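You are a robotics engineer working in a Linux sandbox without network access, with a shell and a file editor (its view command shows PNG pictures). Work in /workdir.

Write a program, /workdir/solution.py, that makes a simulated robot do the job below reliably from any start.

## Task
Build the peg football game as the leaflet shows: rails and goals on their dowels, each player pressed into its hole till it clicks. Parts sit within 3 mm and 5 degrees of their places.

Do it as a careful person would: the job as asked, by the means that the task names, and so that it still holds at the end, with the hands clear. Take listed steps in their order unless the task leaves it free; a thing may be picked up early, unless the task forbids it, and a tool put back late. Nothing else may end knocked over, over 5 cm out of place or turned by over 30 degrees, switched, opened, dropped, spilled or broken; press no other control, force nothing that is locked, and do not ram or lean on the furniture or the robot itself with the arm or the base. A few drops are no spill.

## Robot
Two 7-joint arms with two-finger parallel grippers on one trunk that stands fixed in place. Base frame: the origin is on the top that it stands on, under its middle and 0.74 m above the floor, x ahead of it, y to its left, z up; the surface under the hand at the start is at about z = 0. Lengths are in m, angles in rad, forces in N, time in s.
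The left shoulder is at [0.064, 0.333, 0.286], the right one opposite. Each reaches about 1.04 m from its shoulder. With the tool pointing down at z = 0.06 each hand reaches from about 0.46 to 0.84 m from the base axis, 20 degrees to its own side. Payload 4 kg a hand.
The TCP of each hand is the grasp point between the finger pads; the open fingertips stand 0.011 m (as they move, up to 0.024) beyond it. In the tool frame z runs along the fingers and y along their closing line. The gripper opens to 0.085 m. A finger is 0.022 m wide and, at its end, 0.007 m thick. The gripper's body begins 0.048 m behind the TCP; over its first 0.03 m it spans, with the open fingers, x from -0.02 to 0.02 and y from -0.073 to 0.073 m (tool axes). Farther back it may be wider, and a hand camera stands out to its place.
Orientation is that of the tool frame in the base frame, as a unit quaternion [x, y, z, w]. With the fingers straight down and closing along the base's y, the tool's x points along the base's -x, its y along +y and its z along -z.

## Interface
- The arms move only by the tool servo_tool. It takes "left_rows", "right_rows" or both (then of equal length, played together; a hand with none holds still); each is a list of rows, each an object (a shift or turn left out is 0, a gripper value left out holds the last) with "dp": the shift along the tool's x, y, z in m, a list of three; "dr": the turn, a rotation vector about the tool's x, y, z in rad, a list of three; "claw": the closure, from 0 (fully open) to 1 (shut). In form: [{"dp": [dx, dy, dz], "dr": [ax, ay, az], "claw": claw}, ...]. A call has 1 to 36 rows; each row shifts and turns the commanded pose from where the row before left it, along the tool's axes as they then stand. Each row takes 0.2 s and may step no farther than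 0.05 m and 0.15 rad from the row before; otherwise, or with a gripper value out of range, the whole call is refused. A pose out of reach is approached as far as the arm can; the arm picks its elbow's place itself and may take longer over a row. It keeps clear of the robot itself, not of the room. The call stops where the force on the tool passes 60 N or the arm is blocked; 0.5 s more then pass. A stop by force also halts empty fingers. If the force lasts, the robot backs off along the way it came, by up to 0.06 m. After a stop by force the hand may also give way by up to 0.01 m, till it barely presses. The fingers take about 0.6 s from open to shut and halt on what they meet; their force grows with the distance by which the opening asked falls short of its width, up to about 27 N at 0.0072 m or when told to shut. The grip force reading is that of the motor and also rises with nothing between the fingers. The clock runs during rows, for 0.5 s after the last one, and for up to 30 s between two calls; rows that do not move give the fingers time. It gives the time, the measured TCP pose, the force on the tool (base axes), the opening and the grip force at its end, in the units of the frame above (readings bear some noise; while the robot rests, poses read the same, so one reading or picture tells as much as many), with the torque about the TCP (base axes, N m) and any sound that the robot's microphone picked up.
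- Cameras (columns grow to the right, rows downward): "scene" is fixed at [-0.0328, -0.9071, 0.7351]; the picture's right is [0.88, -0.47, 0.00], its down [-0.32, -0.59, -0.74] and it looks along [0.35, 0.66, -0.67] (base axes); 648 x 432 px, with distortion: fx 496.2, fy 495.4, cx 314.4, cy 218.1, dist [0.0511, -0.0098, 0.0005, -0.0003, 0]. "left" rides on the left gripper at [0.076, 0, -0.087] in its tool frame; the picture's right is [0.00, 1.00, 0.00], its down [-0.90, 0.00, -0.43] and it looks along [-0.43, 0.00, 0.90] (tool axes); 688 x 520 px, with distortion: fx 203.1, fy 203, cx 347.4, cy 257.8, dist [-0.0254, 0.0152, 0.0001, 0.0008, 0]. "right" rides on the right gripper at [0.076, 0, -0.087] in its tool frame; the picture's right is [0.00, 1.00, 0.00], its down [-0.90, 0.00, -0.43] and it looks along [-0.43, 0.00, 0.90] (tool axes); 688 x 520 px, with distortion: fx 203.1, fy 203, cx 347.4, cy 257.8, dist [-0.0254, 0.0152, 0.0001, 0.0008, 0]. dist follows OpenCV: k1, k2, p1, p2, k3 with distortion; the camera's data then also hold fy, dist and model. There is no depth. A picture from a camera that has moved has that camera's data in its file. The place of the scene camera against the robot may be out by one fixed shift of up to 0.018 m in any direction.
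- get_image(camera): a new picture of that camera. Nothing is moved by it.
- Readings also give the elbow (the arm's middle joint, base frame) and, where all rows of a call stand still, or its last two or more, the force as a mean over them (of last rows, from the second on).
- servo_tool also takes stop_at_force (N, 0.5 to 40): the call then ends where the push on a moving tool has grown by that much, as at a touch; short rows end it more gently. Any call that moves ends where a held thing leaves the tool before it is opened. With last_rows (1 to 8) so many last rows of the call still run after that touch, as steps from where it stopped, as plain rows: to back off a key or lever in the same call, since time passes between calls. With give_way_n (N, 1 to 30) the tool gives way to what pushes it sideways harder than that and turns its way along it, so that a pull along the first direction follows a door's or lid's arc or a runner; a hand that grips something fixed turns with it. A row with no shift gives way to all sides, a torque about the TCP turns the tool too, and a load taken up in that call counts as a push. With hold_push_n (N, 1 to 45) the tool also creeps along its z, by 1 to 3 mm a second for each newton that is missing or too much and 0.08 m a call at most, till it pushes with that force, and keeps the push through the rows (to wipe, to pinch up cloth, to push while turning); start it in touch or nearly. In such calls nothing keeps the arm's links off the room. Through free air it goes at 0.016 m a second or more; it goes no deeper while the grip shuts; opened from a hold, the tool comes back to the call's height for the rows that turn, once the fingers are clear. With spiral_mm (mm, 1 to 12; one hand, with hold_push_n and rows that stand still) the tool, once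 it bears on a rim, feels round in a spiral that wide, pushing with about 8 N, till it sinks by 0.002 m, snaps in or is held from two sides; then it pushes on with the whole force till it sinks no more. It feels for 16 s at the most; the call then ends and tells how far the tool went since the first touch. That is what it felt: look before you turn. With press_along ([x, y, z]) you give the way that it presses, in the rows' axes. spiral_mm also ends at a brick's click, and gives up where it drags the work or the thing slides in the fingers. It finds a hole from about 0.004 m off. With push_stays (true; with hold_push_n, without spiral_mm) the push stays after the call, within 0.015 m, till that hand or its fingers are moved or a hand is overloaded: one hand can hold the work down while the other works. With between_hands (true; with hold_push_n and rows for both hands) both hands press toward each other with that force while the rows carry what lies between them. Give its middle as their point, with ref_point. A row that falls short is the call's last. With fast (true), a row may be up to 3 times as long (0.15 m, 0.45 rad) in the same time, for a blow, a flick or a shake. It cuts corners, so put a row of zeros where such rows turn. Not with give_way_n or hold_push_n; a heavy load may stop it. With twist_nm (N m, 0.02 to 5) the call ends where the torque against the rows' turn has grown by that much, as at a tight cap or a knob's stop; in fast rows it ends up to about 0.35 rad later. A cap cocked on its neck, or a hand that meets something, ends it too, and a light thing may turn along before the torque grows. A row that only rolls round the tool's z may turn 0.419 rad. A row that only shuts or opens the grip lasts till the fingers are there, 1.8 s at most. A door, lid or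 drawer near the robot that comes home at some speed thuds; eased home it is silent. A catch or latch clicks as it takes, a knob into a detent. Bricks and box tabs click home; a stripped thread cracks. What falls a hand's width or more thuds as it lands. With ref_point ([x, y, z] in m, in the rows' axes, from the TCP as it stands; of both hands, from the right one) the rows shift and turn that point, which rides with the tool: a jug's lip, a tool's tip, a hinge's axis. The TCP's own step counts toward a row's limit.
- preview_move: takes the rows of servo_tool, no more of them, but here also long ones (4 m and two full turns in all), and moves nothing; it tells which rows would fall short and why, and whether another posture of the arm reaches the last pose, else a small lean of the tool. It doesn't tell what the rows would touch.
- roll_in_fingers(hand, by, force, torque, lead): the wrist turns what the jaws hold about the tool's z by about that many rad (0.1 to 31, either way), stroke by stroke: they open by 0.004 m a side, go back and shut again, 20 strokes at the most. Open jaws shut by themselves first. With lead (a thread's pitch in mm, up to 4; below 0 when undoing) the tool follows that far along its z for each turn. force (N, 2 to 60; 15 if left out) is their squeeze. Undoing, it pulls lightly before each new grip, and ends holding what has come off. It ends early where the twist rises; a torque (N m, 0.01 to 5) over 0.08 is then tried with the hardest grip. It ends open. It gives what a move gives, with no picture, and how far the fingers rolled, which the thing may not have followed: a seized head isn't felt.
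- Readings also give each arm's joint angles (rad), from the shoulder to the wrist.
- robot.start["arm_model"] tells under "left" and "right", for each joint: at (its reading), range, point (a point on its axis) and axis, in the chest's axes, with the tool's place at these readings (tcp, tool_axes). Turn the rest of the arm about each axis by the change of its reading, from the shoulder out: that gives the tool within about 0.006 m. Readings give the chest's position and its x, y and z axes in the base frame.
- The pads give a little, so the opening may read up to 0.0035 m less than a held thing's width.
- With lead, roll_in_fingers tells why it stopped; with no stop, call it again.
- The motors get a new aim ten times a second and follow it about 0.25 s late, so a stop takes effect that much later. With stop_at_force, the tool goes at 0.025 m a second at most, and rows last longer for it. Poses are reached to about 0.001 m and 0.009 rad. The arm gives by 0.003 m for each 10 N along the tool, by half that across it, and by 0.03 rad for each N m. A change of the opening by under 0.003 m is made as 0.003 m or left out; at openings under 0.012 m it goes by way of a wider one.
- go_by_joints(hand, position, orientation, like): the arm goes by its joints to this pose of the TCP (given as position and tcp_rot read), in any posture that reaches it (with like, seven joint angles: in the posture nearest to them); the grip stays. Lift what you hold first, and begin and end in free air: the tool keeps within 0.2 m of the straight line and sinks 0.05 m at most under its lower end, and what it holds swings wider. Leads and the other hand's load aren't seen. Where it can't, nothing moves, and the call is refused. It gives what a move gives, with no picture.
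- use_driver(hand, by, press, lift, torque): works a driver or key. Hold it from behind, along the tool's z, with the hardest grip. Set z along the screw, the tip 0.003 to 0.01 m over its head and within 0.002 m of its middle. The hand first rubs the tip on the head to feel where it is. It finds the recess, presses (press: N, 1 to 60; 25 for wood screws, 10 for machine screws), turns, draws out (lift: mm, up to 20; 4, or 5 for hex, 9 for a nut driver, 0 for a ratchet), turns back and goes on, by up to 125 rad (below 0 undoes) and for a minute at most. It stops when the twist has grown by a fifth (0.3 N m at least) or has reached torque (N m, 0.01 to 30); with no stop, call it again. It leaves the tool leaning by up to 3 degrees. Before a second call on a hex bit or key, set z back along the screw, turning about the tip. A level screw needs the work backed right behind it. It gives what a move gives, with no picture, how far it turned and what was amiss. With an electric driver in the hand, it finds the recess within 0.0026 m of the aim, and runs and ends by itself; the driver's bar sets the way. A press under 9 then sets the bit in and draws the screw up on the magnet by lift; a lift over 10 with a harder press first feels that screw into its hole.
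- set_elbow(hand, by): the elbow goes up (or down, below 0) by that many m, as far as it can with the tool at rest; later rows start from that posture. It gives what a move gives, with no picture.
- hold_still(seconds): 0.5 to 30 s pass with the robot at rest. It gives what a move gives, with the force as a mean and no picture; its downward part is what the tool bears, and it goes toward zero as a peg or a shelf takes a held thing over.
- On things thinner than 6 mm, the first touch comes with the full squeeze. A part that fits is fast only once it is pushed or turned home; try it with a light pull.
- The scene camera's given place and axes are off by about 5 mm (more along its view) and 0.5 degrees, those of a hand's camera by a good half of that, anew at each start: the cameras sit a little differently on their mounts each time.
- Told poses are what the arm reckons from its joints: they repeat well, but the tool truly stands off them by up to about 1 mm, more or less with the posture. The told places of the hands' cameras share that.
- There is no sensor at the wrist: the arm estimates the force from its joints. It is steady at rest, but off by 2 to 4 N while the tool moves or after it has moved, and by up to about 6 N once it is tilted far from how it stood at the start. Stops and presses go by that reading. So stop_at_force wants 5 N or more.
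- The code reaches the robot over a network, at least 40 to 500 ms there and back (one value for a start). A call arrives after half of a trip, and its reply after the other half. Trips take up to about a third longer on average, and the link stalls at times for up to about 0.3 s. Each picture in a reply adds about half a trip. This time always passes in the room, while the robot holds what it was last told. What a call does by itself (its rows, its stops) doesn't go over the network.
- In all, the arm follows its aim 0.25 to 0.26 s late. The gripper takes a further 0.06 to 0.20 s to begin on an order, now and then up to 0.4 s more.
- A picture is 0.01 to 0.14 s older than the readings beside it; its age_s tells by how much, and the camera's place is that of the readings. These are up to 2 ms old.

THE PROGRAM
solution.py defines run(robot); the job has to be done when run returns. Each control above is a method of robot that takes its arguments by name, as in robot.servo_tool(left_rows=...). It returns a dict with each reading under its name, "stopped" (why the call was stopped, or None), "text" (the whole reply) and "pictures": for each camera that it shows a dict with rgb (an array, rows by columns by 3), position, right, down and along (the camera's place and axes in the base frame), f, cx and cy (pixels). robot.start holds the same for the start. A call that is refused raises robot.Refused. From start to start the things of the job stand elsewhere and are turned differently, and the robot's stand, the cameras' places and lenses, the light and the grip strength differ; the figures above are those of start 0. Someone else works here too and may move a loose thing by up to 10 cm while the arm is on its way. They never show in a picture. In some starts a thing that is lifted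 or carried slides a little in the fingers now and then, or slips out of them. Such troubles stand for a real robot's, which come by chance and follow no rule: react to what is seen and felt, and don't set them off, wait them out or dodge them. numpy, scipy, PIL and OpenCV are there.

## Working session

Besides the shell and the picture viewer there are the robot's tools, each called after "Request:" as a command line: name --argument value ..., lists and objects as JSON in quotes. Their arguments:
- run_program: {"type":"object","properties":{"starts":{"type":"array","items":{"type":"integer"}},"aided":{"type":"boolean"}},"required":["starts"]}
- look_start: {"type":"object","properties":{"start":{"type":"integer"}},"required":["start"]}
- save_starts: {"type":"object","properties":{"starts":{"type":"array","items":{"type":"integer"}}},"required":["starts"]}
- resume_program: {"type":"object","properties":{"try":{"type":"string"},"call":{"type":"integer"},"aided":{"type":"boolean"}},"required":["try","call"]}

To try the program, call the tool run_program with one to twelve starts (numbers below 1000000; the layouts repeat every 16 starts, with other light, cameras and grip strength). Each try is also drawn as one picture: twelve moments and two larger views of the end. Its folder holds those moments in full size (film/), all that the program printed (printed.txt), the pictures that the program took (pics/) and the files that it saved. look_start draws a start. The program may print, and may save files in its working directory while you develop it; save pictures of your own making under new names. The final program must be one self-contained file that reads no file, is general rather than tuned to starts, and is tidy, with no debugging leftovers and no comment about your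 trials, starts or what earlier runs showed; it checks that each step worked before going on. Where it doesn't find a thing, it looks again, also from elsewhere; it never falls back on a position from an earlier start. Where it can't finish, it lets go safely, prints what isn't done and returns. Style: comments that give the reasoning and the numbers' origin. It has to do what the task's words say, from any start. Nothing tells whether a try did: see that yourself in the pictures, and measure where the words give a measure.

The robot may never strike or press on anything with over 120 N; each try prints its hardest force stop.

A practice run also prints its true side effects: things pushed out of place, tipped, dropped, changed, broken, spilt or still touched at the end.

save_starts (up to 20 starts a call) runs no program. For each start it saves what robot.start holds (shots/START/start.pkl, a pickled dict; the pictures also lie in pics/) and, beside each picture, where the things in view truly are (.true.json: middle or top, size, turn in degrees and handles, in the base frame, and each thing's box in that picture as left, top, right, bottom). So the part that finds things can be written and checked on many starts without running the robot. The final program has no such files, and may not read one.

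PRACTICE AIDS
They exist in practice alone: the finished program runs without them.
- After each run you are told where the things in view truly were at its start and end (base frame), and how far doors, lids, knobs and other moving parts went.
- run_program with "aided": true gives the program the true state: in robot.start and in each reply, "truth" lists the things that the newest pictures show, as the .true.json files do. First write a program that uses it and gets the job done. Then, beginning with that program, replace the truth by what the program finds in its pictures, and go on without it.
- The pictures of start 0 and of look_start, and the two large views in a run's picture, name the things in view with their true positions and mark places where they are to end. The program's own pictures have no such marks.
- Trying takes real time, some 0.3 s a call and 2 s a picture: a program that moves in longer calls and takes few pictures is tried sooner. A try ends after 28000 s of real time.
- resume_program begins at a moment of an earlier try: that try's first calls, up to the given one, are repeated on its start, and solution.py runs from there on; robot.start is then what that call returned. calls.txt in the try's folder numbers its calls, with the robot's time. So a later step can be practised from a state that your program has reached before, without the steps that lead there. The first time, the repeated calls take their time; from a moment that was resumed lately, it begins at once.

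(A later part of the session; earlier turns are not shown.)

```bash
cd /workdir && ls && wc -l src/* && cat src/a_head.py src/b_view.py
```

```text
ba1.py
ba2.py
ba3.py
base.py
cam.py
col.py
g1.py
kin.py
log.py
pics
pl.py
runs
shots
solution.py
src
start0
t_find.py
truth.py
v
  102 src/a_head.py
  204 src/b_view.py
  104 src/c_shapes.py
  118 src/d_find.py
  528 total
"""Builds the peg football game: red players, blue players, goals, end rails, side rails.

Every part goes through the same cycle: find it with a hand camera, pick the hand and grip that
reach both the part and its place, measure part and board in one picture just over the place,
feel it in, press it home and look whether it sits. Lengths are in m, angles in rad, forces in N.
"""
import cv2
import numpy as np
from scipy.optimize import least_squares
from scipy.spatial.transform import Rotation

MM = 0.001
UP = np.array([0.0, 0.0, 1.0])

# ------------------------------------------------------------------------------------------------
# The game. Sizes are measured on close pictures of the parts. The board's frame lies in the middle
# of its top, x toward the blue end.
# ------------------------------------------------------------------------------------------------
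BOARD_HALF = np.array([165, 110]) * MM
BOARD_TOP = 22 * MM                                # over the table
TRAY_FLOOR = 4 * MM
RACK_TOP = 15 * MM                                 # the block in which the players stand
PITCH_HALF = np.array([147.6, 92.7]) * MM          # middles of the white lines
BOX_FRONT, BOX_HALF, CIRCLE = 88 * MM, 49.2 * MM, 27.3 * MM
ENGAGE = 10 * MM                                   # length of a player's peg and of a dowel

# The leaflet's steps 2 to 6 in their order, places as in its view from above: part, x and y in mm,
# turn. A goal's own x points to its net, which faces away from the pitch.
STEPS = [
    ("red player", [(-105, 0, 0), (-65, 55, 0), (-45, 0, 0), (-65, -55, 0), (20, -55, 0), (65, 55, 0)]),
    ("blue player", [(105, 0, 0), (65, -55, 0), (45, 0, 0), (20, 55, 0), (-20, 55, 0), (-20, -55, 0)]),
    ("goal", [(-137.5, 0, np.pi), (137.5, 0, 0)]),
    ("end rail", [(-158, 0, np.pi / 2), (158, 0, np.pi / 2)]),
    ("side rail", [(0, -103, 0), (0, 103, 0)]),
]

# ------------------------------------------------------------------------------------------------
# The hand (from the robot's data sheet; the fingertips' reach from touching the board)
# ------------------------------------------------------------------------------------------------
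FULL_GAP = 85.2 * MM
FINGER_HALF = 11 * MM


def tip_reach(gap):
    """How far the fingertips stand beyond the TCP: the linkage draws them back as they open."""
    return np.interp(gap / MM, [0, 15, 32, 50, 65, 76, 85], [22.8, 22.8, 22.0, 20.1, 17.1, 14.0, 10.0]) * MM


# ------------------------------------------------------------------------------------------------
# Poses are 4 x 4 matrices
# ------------------------------------------------------------------------------------------------
def pose(p=(0, 0, 0), turn=(0, 0, 0)):
    T = np.eye(4)
    T[:3, :3] = Rotation.from_rotvec(turn).as_matrix()
    T[:3, 3] = p
    return T


def flat(x, y, z, yaw=0.0):
    return pose((x, y, z), (0, 0, yaw))


def inv(T):
    return np.linalg.inv(T)


def apply(T, points):
    return np.asarray(points) @ T[:3, :3].T + T[:3, 3]


def shifted(T, by):
    return pose(by) @ T


def turn_of(T):
    return Rotation.from_matrix(T[:3, :3]).as_rotvec()


def yaw_of(T):
    return np.arctan2(T[1, 0] - T[0, 1], T[0, 0] + T[1, 1])


def tilt_of(T):
    return np.arccos(np.clip(T[2, 2], -1, 1))


def wrap(angle):
    return (angle + np.pi) % (2 * np.pi) - np.pi


def norm(v):
    return np.linalg.norm(v, axis=-1)


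def unit(v):
    return v / np.maximum(norm(v), 1e-12)[..., None]


def ramp(v, lo, hi):
    return np.clip((v - lo) / (hi - lo), 0, 1)


# ------------------------------------------------------------------------------------------------
# Pictures
# ------------------------------------------------------------------------------------------------
def behind_boxes(eye, points, boxes):
    """Which points are hidden from the eye by one of the boxes (each a low and a high corner)."""
    step = eye - points
    step = np.where(np.abs(step) < 1e-9, 1e-9, step)
    hidden = np.zeros(points.shape[:-1], bool)
    for lo, hi in boxes:
        a, b = (np.asarray(lo) - points) / step, (np.asarray(hi) - points) / step
        hidden |= np.maximum(np.minimum(a, b).max(-1), 0) < np.minimum(np.maximum(a, b).min(-1), 1)
    return hidden


class View:
    """A picture with its camera. `mount` corrects the told camera pose; `tool` and `gap` tell where
    the fingers hide the scene."""

    def __init__(self, picture, mount=np.eye(4), tool=None, gap=FULL_GAP):
        self.rgb = np.asarray(picture["rgb"], np.float32)
        u, _, vt = np.linalg.svd(np.array([picture["right"], picture["down"], picture["along"]]).T)
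        self.told = pose(picture["position"])
        self.told[:3, :3] = u @ vt
        self.T = self.told @ mount
        self.focal = np.array([picture["f"], picture.get("fy", picture["f"])])
        self.centre = np.array([picture["cx"], picture["cy"]])
        self.dist = np.array(picture.get("dist", np.zeros(5)), float)
        self.tool, self.gap = tool, gap
        self.maps = {}

    @property
    def eye(self):
        return self.T[:3, 3]

    def project(self, points, camera=None):
        T = self.T if camera is None else camera
        q = (points - T[:3, 3]) @ T[:3, :3]
        depth = np.maximum(q[..., 2], 1e-3)
        x, y = np.clip(q[..., 0] / depth, -3, 3), np.clip(q[..., 1] / depth, -3, 3)
        r = x * x + y * y
        k1, k2, p1, p2, k3 = self.dist
        g = 1 + r * (k1 + r * (k2 + r * k3))
        bent = np.stack([x * g + 2 * p1 * x * y + p2 * (r + 2 * x * x),
                         y * g + p1 * (r + 2 * y * y) + 2 * p2 * x * y], -1)
        return bent * self.focal + self.centre

    def on_level(self, uv, z):
        """Where the ray of a pixel meets the level z."""
        bent = ((np.asarray(uv, float) - self.centre) / self.focal).reshape(1, 1, 2)
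        ray = self.T[:3, :3] @ np.append(cv2.undistortPoints(bent, np.eye(3), self.dist).ravel(), 1)
        return self.eye + ray * (z - self.eye[2]) / min(ray[2], -1e-3)

    def sees(self, points):
        uv = self.project(points)
        seen = np.all((uv > 4) & (uv < np.array(self.rgb.shape[1::-1]) - 5), -1)
        seen &= (points - self.eye) @ self.T[:3, 2] > 0.02
        if self.tool is None:
            return seen
        # Each finger is a pad, its backing and the linkage; then the gripper's body.
        g, tip = self.gap / 2, tip_reach(self.gap)
        boxes = [((-0.022, -0.075, -0.08), (0.022, 0.075, -0.046))]
        for inner, outer, half, back, front in ((-0.0004, 0.009, 0.0118, -0.02, tip + 0.0007),
                                                (0.003, 0.017, 0.012, -0.02, tip - 0.01),
                                                (-0.002, 0.045, 0.02, -0.05, tip - 0.036)):
            boxes += [((-half, g + inner, back), (half, g + outer, front)),
                      ((-half, -g - outer, back), (half, -g - inner, front))]
        to_tool = inv(self.tool)
        return seen & ~behind_boxes(apply(to_tool, self.eye), apply(to_tool, points), boxes)

    def sample(self, image, uv, how=cv2.INTER_LINEAR):
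        grid = uv.reshape(-1, uv.shape[-2], 2).astype(np.float32)
        values = cv2.remap(image, grid[..., 0], grid[..., 1], how, borderMode=cv2.BORDER_REPLICATE)
        return values.reshape(uv.shape[:-1] + image.shape[2:])

    def across(self, points, along):
        """Pixels of points on a contour, and the contour's normals in the picture."""
        uv = self.project(points)
        t = unit(self.project(points + 1e-4 * along) - uv)
        return uv, np.stack([-t[..., 1], t[..., 0]], -1)

    def colour(self, name):
        """How well each pixel fits a colour, 0 to 1. Log ratios of the channels hardly change with
        light and shade. The limits lie between the materials' (log R/G, log B/G): red (1.0, -0.2),
        blue (-0.3, 0.5), green (-0.6, -0.6), white (0, 0), wood (0.2, -0.25), orange (0.5, -0.7),
        teal (-0.4, 0)."""
        if name not in self.maps:
            soft = cv2.GaussianBlur(self.rgb, (0, 0), 0.7)
            log = np.log(soft + 8)
            r, b = log[..., 0] - log[..., 1], log[..., 2] - log[..., 1]
            if name == "red":
                fits = ramp(r + b, 0.15, 0.45) * ramp(r, 0.35, 0.55)
            elif name == "blue":
                fits = ramp(b, 0.12, 0.3) * ramp(b - r, 0.15, 0.35)
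            elif name == "green":
                fits = ramp(-r, 0.15, 0.35) * ramp(-b, 0.2, 0.4)
            elif name == "white":
                fits = ramp(np.hypot(r, b + 0.03), 0.3, 0.17) * ramp(soft[..., 1], 60, 100)
            else:
                fits = ramp(r, 0.0, 0.12) * ramp(r - b, 1.1, 0.85) * ramp(r + b, 0.5, 0.3)
            self.maps[name] = fits.astype(np.float32)
        return self.maps[name]

    def plan(self, middle, half, cell, z):
        """A square grid on the level z: its points, their pixels, and which of them are in sight."""
        s = np.arange(-half, half + cell / 2, cell)
        x, y = np.meshgrid(middle[0] + s, middle[1] + s)
        points = np.stack([x, y, np.full_like(x, z)], -1)
        return points, self.project(points), self.sees(points)


def peak_offsets(strength, s):
    """Place and height of each row's highest point, refined by a parabola; and whether it is a top."""
    i = strength[:, 1:-1].argmax(1) + 1
    a, b, c = (strength[np.arange(len(i)), i + k] for k in (-1, 0, 1))
    offset = s[i] + (s[1] - s[0]) * 0.5 * (a - c) / np.minimum(a - 2 * b + c, -1e-6)
    return offset, b, (b >= a) & (b >= c)


def find_edges(view, points, along, reach):
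    """The strongest colour step within `reach` pixels across each contour point."""
    uv, n = view.across(points, along)
    s = np.arange(-reach - 0.75, reach + 0.8, 0.25)
    line = uv[:, None] + s[:, None] * n[:, None]
    side = np.stack([-n[:, 1], n[:, 0]], -1)[:, None]
    profile = sum(view.sample(view.rgb, line + k * side, cv2.INTER_CUBIC) for k in (-0.8, 0, 0.8)) / 3
    profile = cv2.GaussianBlur(profile, (7, 1), 1.5)
    offset, height, top = peak_offsets(norm(profile[:, 4:] - profile[:, :-4]), s[2:-2])
    return top & (height > 5), uv + offset[:, None] * n, n


def find_lines(view, points, along, reach):
    """The middle of the white line within `reach` m across each point. White is the only colour of
    the pitch that is bright in its darkest channel; the lines are 2 mm wide."""
    if "darkest" not in view.maps:
        view.maps["darkest"] = view.rgb.min(2)
    side, flank, cell = np.cross(UP, along), 15, 0.2 * MM
    count = int(reach / cell) + flank
    s = np.arange(-count, count + 1) * cell
    uv = view.project(points[:, None] + s[:, None] * side[:, None])
    profile = cv2.GaussianBlur(view.sample(view.maps["darkest"], uv, cv2.INTER_CUBIC), (13, 1), 3)
    ridge = profile[:, flank:-flank] - np.maximum(profile[:, :-2 * flank], profile[:, 2 * flank:])
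    rows, i = np.arange(len(points)), ridge.argmax(1)
    height = ridge[rows, i]
    near = i[:, None] + flank + np.arange(-10, 11)
    crest = profile[rows[:, None], near]
    crest = np.maximum(crest - crest.max(1, keepdims=True) + 0.6 * height[:, None], 1e-9)
    offset = (s[near] * crest).sum(1) / crest.sum(1)
    uv, n = view.across(points + offset[:, None] * side, along)
    return (height > 14) & (i > 0) & (i < ridge.shape[1] - 1), uv, n


class Fit:
    """A fitted pose, the share of the contour in sight that bears it out, and that many points."""

    def __init__(self, T, share, count):
        self.T, self.share, self.count = T, share, count


def fit(views, shape, start, spread, reaches=None):
    """Fits a shape's contour to the pictures. `spread` is how far each of the three shifts and three
    turns (in the shape's own axes) is trusted to lie from `start`; 0 holds it fixed."""
    spread = np.maximum(np.asarray(spread, float), 1e-7)
    x, agreed = np.zeros(6), np.zeros(0, bool)
    for reach in reaches or shape.reaches:
        T = start @ pose(x[:3], x[3:])
        found = []
        for view in views:
            points, along = shape.contour(apply(inv(T), view.eye))
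            seen = view.sees(apply(T, points))
            if seen.any():
                found.append((view, points[seen]) + shape.measure(view, apply(T, points[seen]),
                                                                  along[seen] @ T[:3, :3].T, reach))
        if not found:
            return Fit(start, 0.0, 0)

        def misses(x):
            T = start @ pose(x[:3], x[3:])
            return np.concatenate([((view.project(apply(T, points)) - uv) * n).sum(1)
                                   for view, points, _, uv, n in found])

        good = np.concatenate([f[2] for f in found])
        for scale in (2.0, 1.0, 0.5, 0.5):
            # Cauchy weights shut out shadows and foreign edges. Neighbouring points err alike, so
            # each counts as if it were 1.5 px uncertain.
            r = misses(x)
            J = np.array([(misses(x + d) - r) / 1e-6 for d in np.eye(6) * 1e-6]).T
            w = good / (1 + (r / scale) ** 2) / 1.5 ** 2
            x -= np.linalg.solve(J.T @ (J * w[:, None]) + np.diag(spread ** -2), J.T @ (w * r) + x / spread ** 2)
        agreed = good & (np.abs(misses(x)) < 0.9)
    return Fit(start @ pose(x[:3], x[3:]), agreed.mean(), int(agreed.sum()))


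def edge_score(view, shape, T):
    """How much of the shape's contour at this pose lies on colour steps, 0 to 1."""
    points, along = shape.contour(apply(inv(T), view.eye))
    points, along = apply(T, points), along @ T[:3, :3].T
    seen = view.sees(points)
    if seen.sum() < 12:
        return 0.0
    uv, n = view.across(points[seen], along[seen])
    a, b = view.sample(view.rgb, np.stack([uv + 1.2 * n, uv - 1.2 * n]))
    return float(ramp(norm(a - b) / (norm(a + b) / 2 + 40), 0.03, 0.25).mean())
```

```bash
cd /workdir && cat src/c_shapes.py src/d_find.py
```

```text
# ------------------------------------------------------------------------------------------------
# Shapes: contour points and their directions, as seen from an eye in the shape's own frame
# ------------------------------------------------------------------------------------------------
def segment(a, b, spacing):
    """Points along a straight edge; they keep off its ends, where other edges meet it."""
    a, b = np.array(a, float), np.array(b, float)
    n = max(2, int(norm(b - a) / spacing))
    return a + (b - a) * ((np.arange(n) + 1.0) / (n + 1))[:, None], np.tile(unit(b - a), (n, 1))


def arc(middle, radius, angles, e1=(1, 0, 0), e2=(0, 1, 0)):
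    c, s = np.cos(angles)[:, None], np.sin(angles)[:, None]
    return np.asarray(middle) + radius * (c * e1 + s * e2), c * e2 - s * e1


def joined(pieces):
    return np.vstack([p[0] for p in pieces]), np.vstack([p[1] for p in pieces])


class Pitch:
    """The board's white lines."""
    reaches = (7 * MM, 3 * MM, 2 * MM)
    measure = staticmethod(find_lines)

    def __init__(self):
        (X, Y), pieces = PITCH_HALF, []
        for s in (-1, 1):
            for (x0, y0), (x1, y1) in (((-X, s * Y), (0, s * Y)), ((X, s * Y), (0, s * Y)),
                                       ((s * X, -Y), (s * X, Y)), ((0, s * CIRCLE), (0, s * Y)),
                                       ((s * BOX_FRONT, -BOX_HALF), (s * BOX_FRONT, BOX_HALF)),
                                       ((s * BOX_FRONT, BOX_HALF), (s * X, BOX_HALF)),
                                       ((s * BOX_FRONT, -BOX_HALF), (s * X, -BOX_HALF))):
                pieces.append(segment((x0, y0, 0), (x1, y1, 0), 5 * MM))
        pieces.append(segment((0, -CIRCLE, 0), (0, CIRCLE, 0), 5 * MM))
        pieces.append(arc((0, 0, 0), CIRCLE, np.radians(np.r_[-75:76:10, 105:256:10])))
        self.points, self.along = joined(pieces)

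    def contour(self, eye):
        return self.points, self.along


class Player:
    """A turned figure. Its frame lies in the face that sits on the board; the peg is below."""
    reaches = (3.5, 2.5, 1.5)
    measure = staticmethod(find_edges)
    radius, shorts, shoulder, head, head_radius = np.array([7.5, 8, 20.7, 27.3, 5.6]) * MM
    height = head + head_radius

    def __init__(self, team):
        self.team = team

    def contour(self, eye):
        facing = np.arctan2(eye[1], eye[0])
        front = facing + np.radians(np.arange(-60, 61, 12))
        pieces = [arc((0, 0, z), self.radius, front) for z in (0, self.shorts, self.shoulder)]
        if np.hypot(eye[0], eye[1]) < 0.2 * eye[2]:
            pieces = [arc((0, 0, self.shoulder), self.radius, np.radians(np.arange(0, 360, 12)))]
        else:
            for x, y, _ in arc((0, 0, 0), self.radius, facing + np.array([-1.5, 1.5]))[0]:
                pieces.append(segment((x, y, 0), (x, y, self.shoulder), 2.2 * MM))
        sight = unit(eye - self.head * UP)
        side = unit(np.cross(sight, UP + 1e-6))
        pieces.append(arc(self.head * UP, self.head_radius, np.radians(np.arange(0, 181, 12)),
                          side, np.cross(side, sight)))
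        return joined(pieces)


class Blocks:
    """A part made of boxes, with two upright holes for dowels. Its frame lies in its underside."""
    reaches = (4, 2.5, 1.5)
    measure = staticmethod(find_edges)
    hole_radius = 3.35 * MM

    def __init__(self, boxes, holes, spacing):
        self.boxes = np.array(boxes, float) * MM
        self.holes = np.array(holes, float) * MM
        self.size = self.boxes[0, 1] - self.boxes[0, 0]
        pieces = [arc(h, self.hole_radius, np.radians(np.arange(0, 360, 30))) for h in self.holes]
        for box in self.boxes:
            for axis in range(3):
                for i, j in ((0, 0), (0, 1), (1, 0), (1, 1)):
                    ends = box.copy()
                    ends[:, (axis + 1) % 3], ends[:, (axis + 2) % 3] = box[i, (axis + 1) % 3], box[j, (axis + 2) % 3]
                    # Edges on the underside drown in the contact shadow.
                    if ends[1, 2] > 0:
                        pieces.append(segment(*ends, min(spacing, norm(ends[1] - ends[0]) / 5)))
        self.points, self.along = joined(pieces)

    def contour(self, eye):
        seen = ~behind_boxes(eye, self.points, self.boxes + np.array([[0.3], [-0.3]]) * MM)
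        return self.points[seen], self.along[seen]


PITCH = Pitch()
SHAPES = {
    "red player": Player("red"),
    "blue player": Player("blue"),
    "goal": Blocks([((-11, -32, 0), (11, 32, 40)), ((-8, 31, 0), (8, 46, 8)), ((-8, -46, 0), (8, -31, 8))],
                   [(0, -39, 8), (0, 39, 8)], 3 * MM),
    "end rail": Blocks([((-110, -7, 0), (110, 7, 20))], [(-75, 0, 20), (75, 0, 20)], 6 * MM),
    "side rail": Blocks([((-150.5, -7, 0), (150.5, 7, 20))], [(-110, 0, 20), (110, 0, 20)], 6 * MM),
}


# ------------------------------------------------------------------------------------------------
# Finding things anywhere in a picture
# ------------------------------------------------------------------------------------------------
def fit_board(view, guess):
    """The board's pose near a guess, or None. Lines of both directions have to agree, as a board
    that slid along its lines would still fit those."""
    found = fit([view], PITCH, guess, (0.01, 0.01, 0.003, 0, 0, 0.05))
    points, along = apply(found.T, PITCH.points), PITCH.along @ found.T[:3, :3].T
    good, uv, n = find_lines(view, points, along, 2 * MM)
    seen = view.sees(points)
    good &= seen & (np.abs(((view.project(points) - uv) * n).sum(1)) < 0.9)
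    for axis in (0, 1):
        these = np.abs(PITCH.along[:, axis]) > 0.7
        if (good & these).sum() < max(14, 0.3 * (seen & these).sum()):
            return None
    return found.T


def find_board(view, level):
    """Slides a pattern of the green pitch and its red and blue boxes over a plan of the picture."""
    cell = 4 * MM
    count, _, stats, middles = cv2.connectedComponentsWithStats((view.colour("green") > 0.5).astype(np.uint8))
    for i in 1 + np.argsort(-stats[1:, cv2.CC_STAT_AREA])[:3]:
        points, uv, seen = view.plan(view.on_level(middles[i], level), 0.4, cell, level)
        plan = np.dstack([view.sample(view.colour(c), uv) * seen for c in ("green", "red", "blue")])
        x, y = np.meshgrid(np.arange(-54, 55) * cell, np.arange(-54, 55) * cell)
        best = []
        for yaw in np.radians(np.arange(0, 360, 3)):
            u, v = x * np.cos(yaw) + y * np.sin(yaw), y * np.cos(yaw) - x * np.sin(yaw)
            box = (np.abs(u) > BOX_FRONT) & (np.abs(u) < PITCH_HALF[0]) & (np.abs(v) < BOX_HALF)
            green = (np.abs(u) < BOARD_HALF[0]) & (np.abs(v) < BOARD_HALF[1]) & ~box
            pattern = np.dstack([2.0 * green - 1, 2.0 * (box & (u < 0)), 2.0 * (box & (u > 0))])
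            _, score, _, (c, r) = cv2.minMaxLoc(cv2.matchTemplate(plan, pattern.astype(np.float32), cv2.TM_CCORR))
            best.append((score, yaw, r + 54, c + 54))
        for _, yaw, r, c in sorted(best, reverse=True)[:3]:
            board = fit_board(view, flat(*points[r, c], yaw))
            if board is not None:
                return fit_board(view, board)
    return None


def find_strips(view, middle, half, z, size, colour, most=6):
    """Poses of level rectangles of this size and colour at height z: all four sides have to show
    as steps in a plan of the picture. The long side is the pose's x."""
    cell = 2 * MM
    points, uv, seen = view.plan(middle, half + size[0] / 2, cell, z)
    picture = np.log(view.sample(view.rgb, uv) + 25)
    layers = np.dstack([picture, view.sample(view.colour(colour), uv) * seen]).astype(np.float32)
    n = len(layers)
    length, width = (int(round(s / cell)) for s in size)
    hits = []
    for yaw in np.arange(0, np.pi, min(0.1, 2.5 * cell / size[0])):
        M = cv2.getRotationMatrix2D(((n - 1) / 2, (n - 1) / 2), np.degrees(yaw), 1)
        turned = cv2.warpAffine(layers, M, (n, n))
        score = cv2.blur(turned[..., 3], (length, max(1, width - 2))) ** 2
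        for axis, span, apart in ((0, (length, 1), width), (1, (1, width - 2), length)):
            step = np.roll(turned[..., :3], 1, axis) - np.roll(turned[..., :3], -1, axis)
            step = cv2.blur(ramp(np.sqrt(cv2.transform(step * step, np.ones((1, 3)))), 0.05, 0.45), span)
            score *= np.sqrt(np.maximum(np.roll(step, apart // 2, axis) * np.roll(step, apart // 2 - apart, axis), 0))
        rows, cols = np.nonzero((score == cv2.dilate(score, np.ones((7, 15)))) & (score > 0.08))
        back = cv2.invertAffineTransform(M)
        hits += [(score[r, c], points[0, 0, :2] + cell * (back @ (c, r, 1)), yaw) for r, c in zip(rows, cols)]
    kept = []
    for _, p, yaw in sorted(hits, key=lambda hit: -hit[0]):
        if len(kept) < most and all(norm(p - T[:2, 3]) > 5 * MM for T in kept):
            kept.append(flat(*p, z, yaw))
    return kept


def darkness(view, T, points, around):
    """Brightness at a shape's points against that at points beside them; None if out of sight."""
    points, around = apply(T, points), apply(T, around)
    seen = view.sees(points)
    if not seen.any():
        return None
    inside, outside = (view.sample(view.rgb, view.project(p)).sum(-1) for p in (points[seen], around))
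    return float(np.max(inside) / (np.median(outside) + 1))


def has_holes(view, shape, T):
    """Whether the holes in sight are darker than the face around them."""
    ratios = [darkness(view, T, h[None], arc(h, 5.3 * MM, np.arange(8) * np.pi / 4)[0]) for h in shape.holes]
    ratios = [r for r in ratios if r is not None]
    return bool(ratios) and max(ratios) < 0.75


def find_players(view, shape, table):
    """Players of a team that stand in the rack."""
    count, _, stats, middles = cv2.connectedComponentsWithStats((view.colour(shape.team) > 0.5).astype(np.uint8))
    found = []
    for i in range(1, count):
        p = view.on_level(middles[i], table + RACK_TOP + 20 * MM)
        area = stats[i, cv2.CC_STAT_AREA] * ((p - view.eye) @ view.T[:3, 2] / view.focal[0]) ** 2
        if 90 * MM ** 2 < area < 900 * MM ** 2 and norm(p - view.eye) < 0.5:
            best = fit([view], shape, flat(p[0], p[1], table + RACK_TOP), (0.003, 0.003, 0, 0, 0, 0))
            if best.share > 0.5 and best.count > 25:
                found.append(best)
    return found


def find_blocks(view, kind, middle, half, table):
    """Goals or rails that stand upright on a tray or the table."""
    shape, found = SHAPES[kind], []
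    floor = table + TRAY_FLOOR
    goal = kind == "goal"
    size = shape.size[1::-1] if goal else shape.size[:2]
    for top in find_strips(view, middle, half, floor + shape.size[2], size, "white" if goal else "wood"):
        guess = top @ flat(0, 0, -shape.size[2], np.pi / 2 * goal)
        best = fit([view], shape, guess, (0.004, 0.004, 0.002, 0, 0, 0.05))
        if best.share > 0.5 and best.count > 40 and (goal or has_holes(view, shape, best.T)):
            found.append(best)
    kept = []
    for best in sorted(found, key=lambda f: -f.share):
        if all(norm(best.T[:2, 3] - k.T[:2, 3]) > 13 * MM for k in kept):
            kept.append(best)
    return kept
```

```bash
cd /workdir && cat base.py log.py kin.py t_find.py truth.py; cat ba3.py
```

```text
import numpy as np, cv2, pickle
from scipy.spatial.transform import Rotation as Rot
np.set_printoptions(suppress=True,linewidth=170)
def tool_R(yaw, pitch=0.0):
    R0=np.diag([-1.,1.,-1.])
    return Rot.from_euler('z',yaw).as_matrix()@Rot.from_euler('y',-pitch).as_matrix()@R0
def claw(gap): return float(np.clip(1-gap/0.0852,0,1))
class A:
    def __init__(s,robot,h):
        s.r=robot; s.h=h; s.take(robot.start); s.ap,s.aR=s.p,s.R; s.yaw=0.;s.lean=0.
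    def take(s,r):
        s.last=r; h=s.h
        s.p=np.array(r[h+'_position']); s.R=Rot.from_quat(r[h+'_tcp_rot']).as_matrix(); s.F=np.array(r[h+'_contact_force']); s.gap=r[h+'_finger_gap']
    def play(s,poses,cl=None,**kw):
        rows=[]
        for p,R in poses:
            row={'dp':(s.aR.T@(p-s.ap)).tolist(),'dr':Rot.from_matrix(s.aR.T@R).as_rotvec().tolist()}
            if cl is not None: row['claw']=cl
            rows.append(row); s.ap,s.aR=p,R
        for i in range(0,len(rows),36): s.take(s.r.servo_tool(**{s.h+'_rows':rows[i:i+36]},**kw))
        if s.last['stopped'] or 'hold_push_n' in kw: s.ap,s.aR=s.p,s.R
    def go(s,p,yaw=None,lean=None,step=0.04,cl=None,say=None,**kw):
        p=np.array(p,float); yaw=s.yaw if yaw is None else yaw; lean=s.lean if lean is None else lean
        n=int(max(1,np.ceil(np.linalg.norm(p-s.ap)/step),np.ceil(np.hypot(yaw-s.yaw,lean-s.lean)/0.13)))
        s.play([(s.ap+(p-s.ap)*t,tool_R(s.yaw+(yaw-s.yaw)*t,s.lean+(lean-s.lean)*t)) for t in np.arange(1,n+1)/n],cl,**kw)
        s.yaw,s.lean=yaw,lean
        if say is not None: s.say(say,p)
    def say(s,t,p=None):
        ex={k:v for k,v in s.last.items() if not k.startswith(('left','right','chest','text','pictures','time','truth','stopped ')) and v is not None}
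        print(t,(s.p*1000).round(1),'' if p is None else ((s.p-p)*1000).round(1),'F',s.F,'gap',s.gap,s.last[s.h+'_grasp_force'],ex)
    def settle(s,p,tol=0.0003,n=5):
        p=np.array(p,float)
        for i in range(n):
            if np.linalg.norm((s.p-p)[:2])<tol: break
            s.go(s.ap+(p-s.p))
    def grip(s,gap,say=None):
        s.take(s.r.servo_tool(**{s.h+'_rows':[{'claw':claw(gap)}]}))
        if say: s.say(say)
    def pic(s): return s.r.get_image(camera=s.h)['pictures'][s.h]
def run(robot):
    robot=Log(robot)
    try: main(robot)
    finally: robot.save()

class Log:
    def __init__(s,robot):
        s._r=robot; s.start=robot.start; s.Refused=robot.Refused; s.items=[('start',{},s._strip(robot.start))]
    def _strip(s,r):
        r=dict(r); r['pictures']={c:dict(p) for c,p in r.get('pictures',{}).items()}
        return r
    def __getattr__(s,n):
        f=getattr(s._r,n)
        def g(**k):
            r=f(**k); s.items.append((n,k,s._strip(r))); return r
        return g
    def save(s): pickle.dump(s.items,open('log.pkl','wb'))
import numpy as np,pickle
from scipy.spatial.transform import Rotation as Rot
def fk(m,q,chest=np.array([0,0,0.2858])):
    R=np.eye(3);t=np.zeros(3);pts=[];ax=[]
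    for a,p,d in zip(np.array(m['axis']),np.array(m['point']),np.array(q)-m['at']):
        a=a/np.linalg.norm(a)
        pts.append(R@p+t+chest);ax.append(R@a)
        Q=Rot.from_rotvec(a*d).as_matrix(); t=t+R@(p-Q@p); R=R@Q
    return R@np.array(m['tcp'])+t+chest,R@np.array(m['tool_axes']).T,np.array(pts),np.array(ax)
if __name__=='__main__':
    np.set_printoptions(suppress=True,precision=4,linewidth=150)
    L=pickle.load(open('runs/004_start0/log.pkl','rb'))
    M=L[0][2]['arm_model']
    for n,k,r in L[:26]:
        if 'right_position' in r:
            p,R,pts,ax=fk(M['right'],r['right_joint angles'])
            print(((p-r['right_position'])*1000).round(1),np.degrees(Rot.from_matrix(R@Rot.from_quat(r['right_tcp_rot']).as_matrix().T).as_rotvec()).round(2),np.linalg.norm(pts[5]-[0.06,-0.33,0.2858]).round(4),r['right_joint angles'][3])
    for h in M:
        p,R,pts,ax=fk(M[h],np.zeros(7)); print(h,p,R,pts,ax,sep='\n')
        for q4 in (0.035,0.3,0.5,2.3,2.4,2.45,2.53):
            p,R,pts,ax=fk(M[h],[0,0,0,q4,0,0,0]); print(q4,np.linalg.norm(pts[5]-[0.06,pts[0][1],0.2858]).round(4),end='; ')
import glob,pickle,time,sys
exec(''.join(open(f).read() for f in sorted(glob.glob('src/[a-d]_*.py'))))
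from truth import things
np.set_printoptions(suppress=True,precision=1,linewidth=200)
NM={'goal':'goal','end rail':'short end rail','side rail':'long side rail'}
def toolpose(r,h):
    T=pose(r[h+'_position']); T[:3,:3]=Rotation.from_quat(r[h+'_tcp_rot']).as_matrix(); return T
if __name__=='__main__':
  for i in range(16):
    r=pickle.load(open(f'shots/{i}/start.pkl','rb')); TT=things(i)
    tb=[t for t in TT if 'board' in t['name']][0]
    t0=time.time(); out=[]
    for h in ('left','right','scene'):
        v=View(r['pictures'][h],tool=toolpose(r,h) if h!='scene' else None)
        B=find_board(v,BOARD_TOP)
        out.append(h[0]+':'+('None' if B is None else f"{(B[:2,3]-tb['centre'][:2])*1000}{np.degrees(wrap(yaw_of(B)-np.radians(tb['yaw']))):.1f}"))
    t1=time.time()
    for h,kinds in (('right',['red player','blue player','goal']),('left',['end rail','side rail'])):
        v=View(r['pictures'][h],tool=toolpose(r,h))
        for k in kinds:
            F=find_players(v,SHAPES[k],0) if 'player' in k else find_blocks(v,k,v.eye,0.3,0)
            tr=np.array([t['centre'][:2] for t in TT if t['name']==NM.get(k,k)])
            out.append(k[0]+str([f"{norm(tr-f.T[:2,3]).min()*1000:.0f}/{f.share*10:.0f}" for f in F]).replace("'",'').replace(',',''))
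    print(i,*out,f'{t1-t0:.1f} {time.time()-t1:.1f}')
import json,pickle
def things(i):
    out={}
    for c in ['scene','left','right']:
        for t in json.load(open(f'shots/{i}/pics/000_{c}.true.json'))['things']:
            out[(t['name'],tuple(t['centre']))]=t
    return list(out.values())
if __name__=='__main__':
  for i in range(16):
    T=things(i); d=pickle.load(open(f'shots/{i}/start.pkl','rb'))
    print(i,'L',d['left_position'],d['left_tcp_rot'],'R',d['right_position'],d['right_tcp_rot'],'chest',d['chest position'],'scene',d['pictures']['scene']['position'])
    for t in T:
        if 'player' not in t['name']: print('   ',t['name'],t['centre'],t['size'],t['yaw'],t['foot_top_z'])
    P=[t for t in T if 'player' in t['name']]
    print('    players',len(P),sum('red' in t['name'] for t in P),sorted({t['centre'][0] for t in P}),sorted({t['centre'][1] for t in P}),{t['yaw'] for t in P},{tuple(t['size']) for t in P},{tuple(t['foot_top_z']) for t in P})
from ba1 import *
g=np.array([.1476,.0927,.088,.0492,.0273])
L=pickle.load(open('runs/004_start0/log.pkl','rb'))
cams=[Cam(r['pictures']['right']) for n,k,r in L if n=='get_image'][:11]
cams=cams[:3]+cams[7:]+[load(f'runs/003_start0/pics/{n}_right') for n in ('041','045','047','049','051')]
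he=np.zeros(6); b=np.array([0.323,-0.206,0.022,np.radians(98)])
P,N=lines(g)
for half in (0.006,0.003,0.002):
    R,t=pose(b)
    ms=[measure(moved(c,he),P@R.T+t,N@R.T,half) for c in cams]
    def res(x):
        R,t=pose([x[6],x[7],0.022,x[9]]); W=P@R.T+t
        return np.concatenate([((moved(c,x[:6]).proj(W[ok])-u[ok])*n[ok]).sum(1) for c,(ok,u,n) in zip(cams,ms)]+[x[:3]/0.003,x[3:6]/0.005])
    s=least_squares(res,np.r_[he,b],loss='soft_l1',f_scale=0.3,x_scale=1e-3)
    he,b=s.x[:6],s.x[6:10]; b[2]=0.022
    print(he[:3]*1000,np.degrees(he[3:]),b[:3]*1000,np.degrees(b[3]),np.median(abs(s.fun)),len(s.fun))
R,t=pose(b); W=P@R.T+t
for c,(ok,u,n) in zip(cams,ms):
    c=moved(c,he)
    f=lambda x:((moved(c,x).proj(W[ok])-u[ok])*n[ok]).sum(1)
    s=least_squares(f,np.zeros(6),loss='soft_l1',f_scale=0.2,x_scale=1e-3)
    print(ok.sum(),c.o,c.R@s.x[:3]*1000,np.degrees(c.R@s.x[3:]),np.median(abs(f(np.zeros(6)))).round(3),np.median(abs(s.fun)).round(3))
np.save('v/he0.npy',he)
# side-on rectified views of players
d='runs/003_start0/pics/'
ims=[]
for n,p in [('022',(0.315,-0.588)),('022',(0.315,-0.432)),('027',(0.315,-0.432)),('031',(0.26,-0.536)),('036',(0.315,-0.536))]:
    c=moved(load(d+n+'_right'),he); p=np.r_[p,0]
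    v=p-c.o; v[2]=0; v/=np.linalg.norm(v); a=np.cross(v,[0,0,1]); s=0.0001
    im=c.warp(p-a*0.013+[0,0,0.062],a*s,np.array([0,0,-s]),260,620)
    for z in range(0,62,5): cv2.line(im,(0,620-z*10),(20,620-z*10),(255,255,0),1); cv2.putText(im,str(z),(22,625-z*10),0,0.4,(255,255,0))
    print(n,'elev',np.degrees(np.arctan2(c.o[2]-0.03,np.linalg.norm((c.o-p)[:2]))))
    ims.append(im)
save('v/a.png',np.hstack(ims))
```

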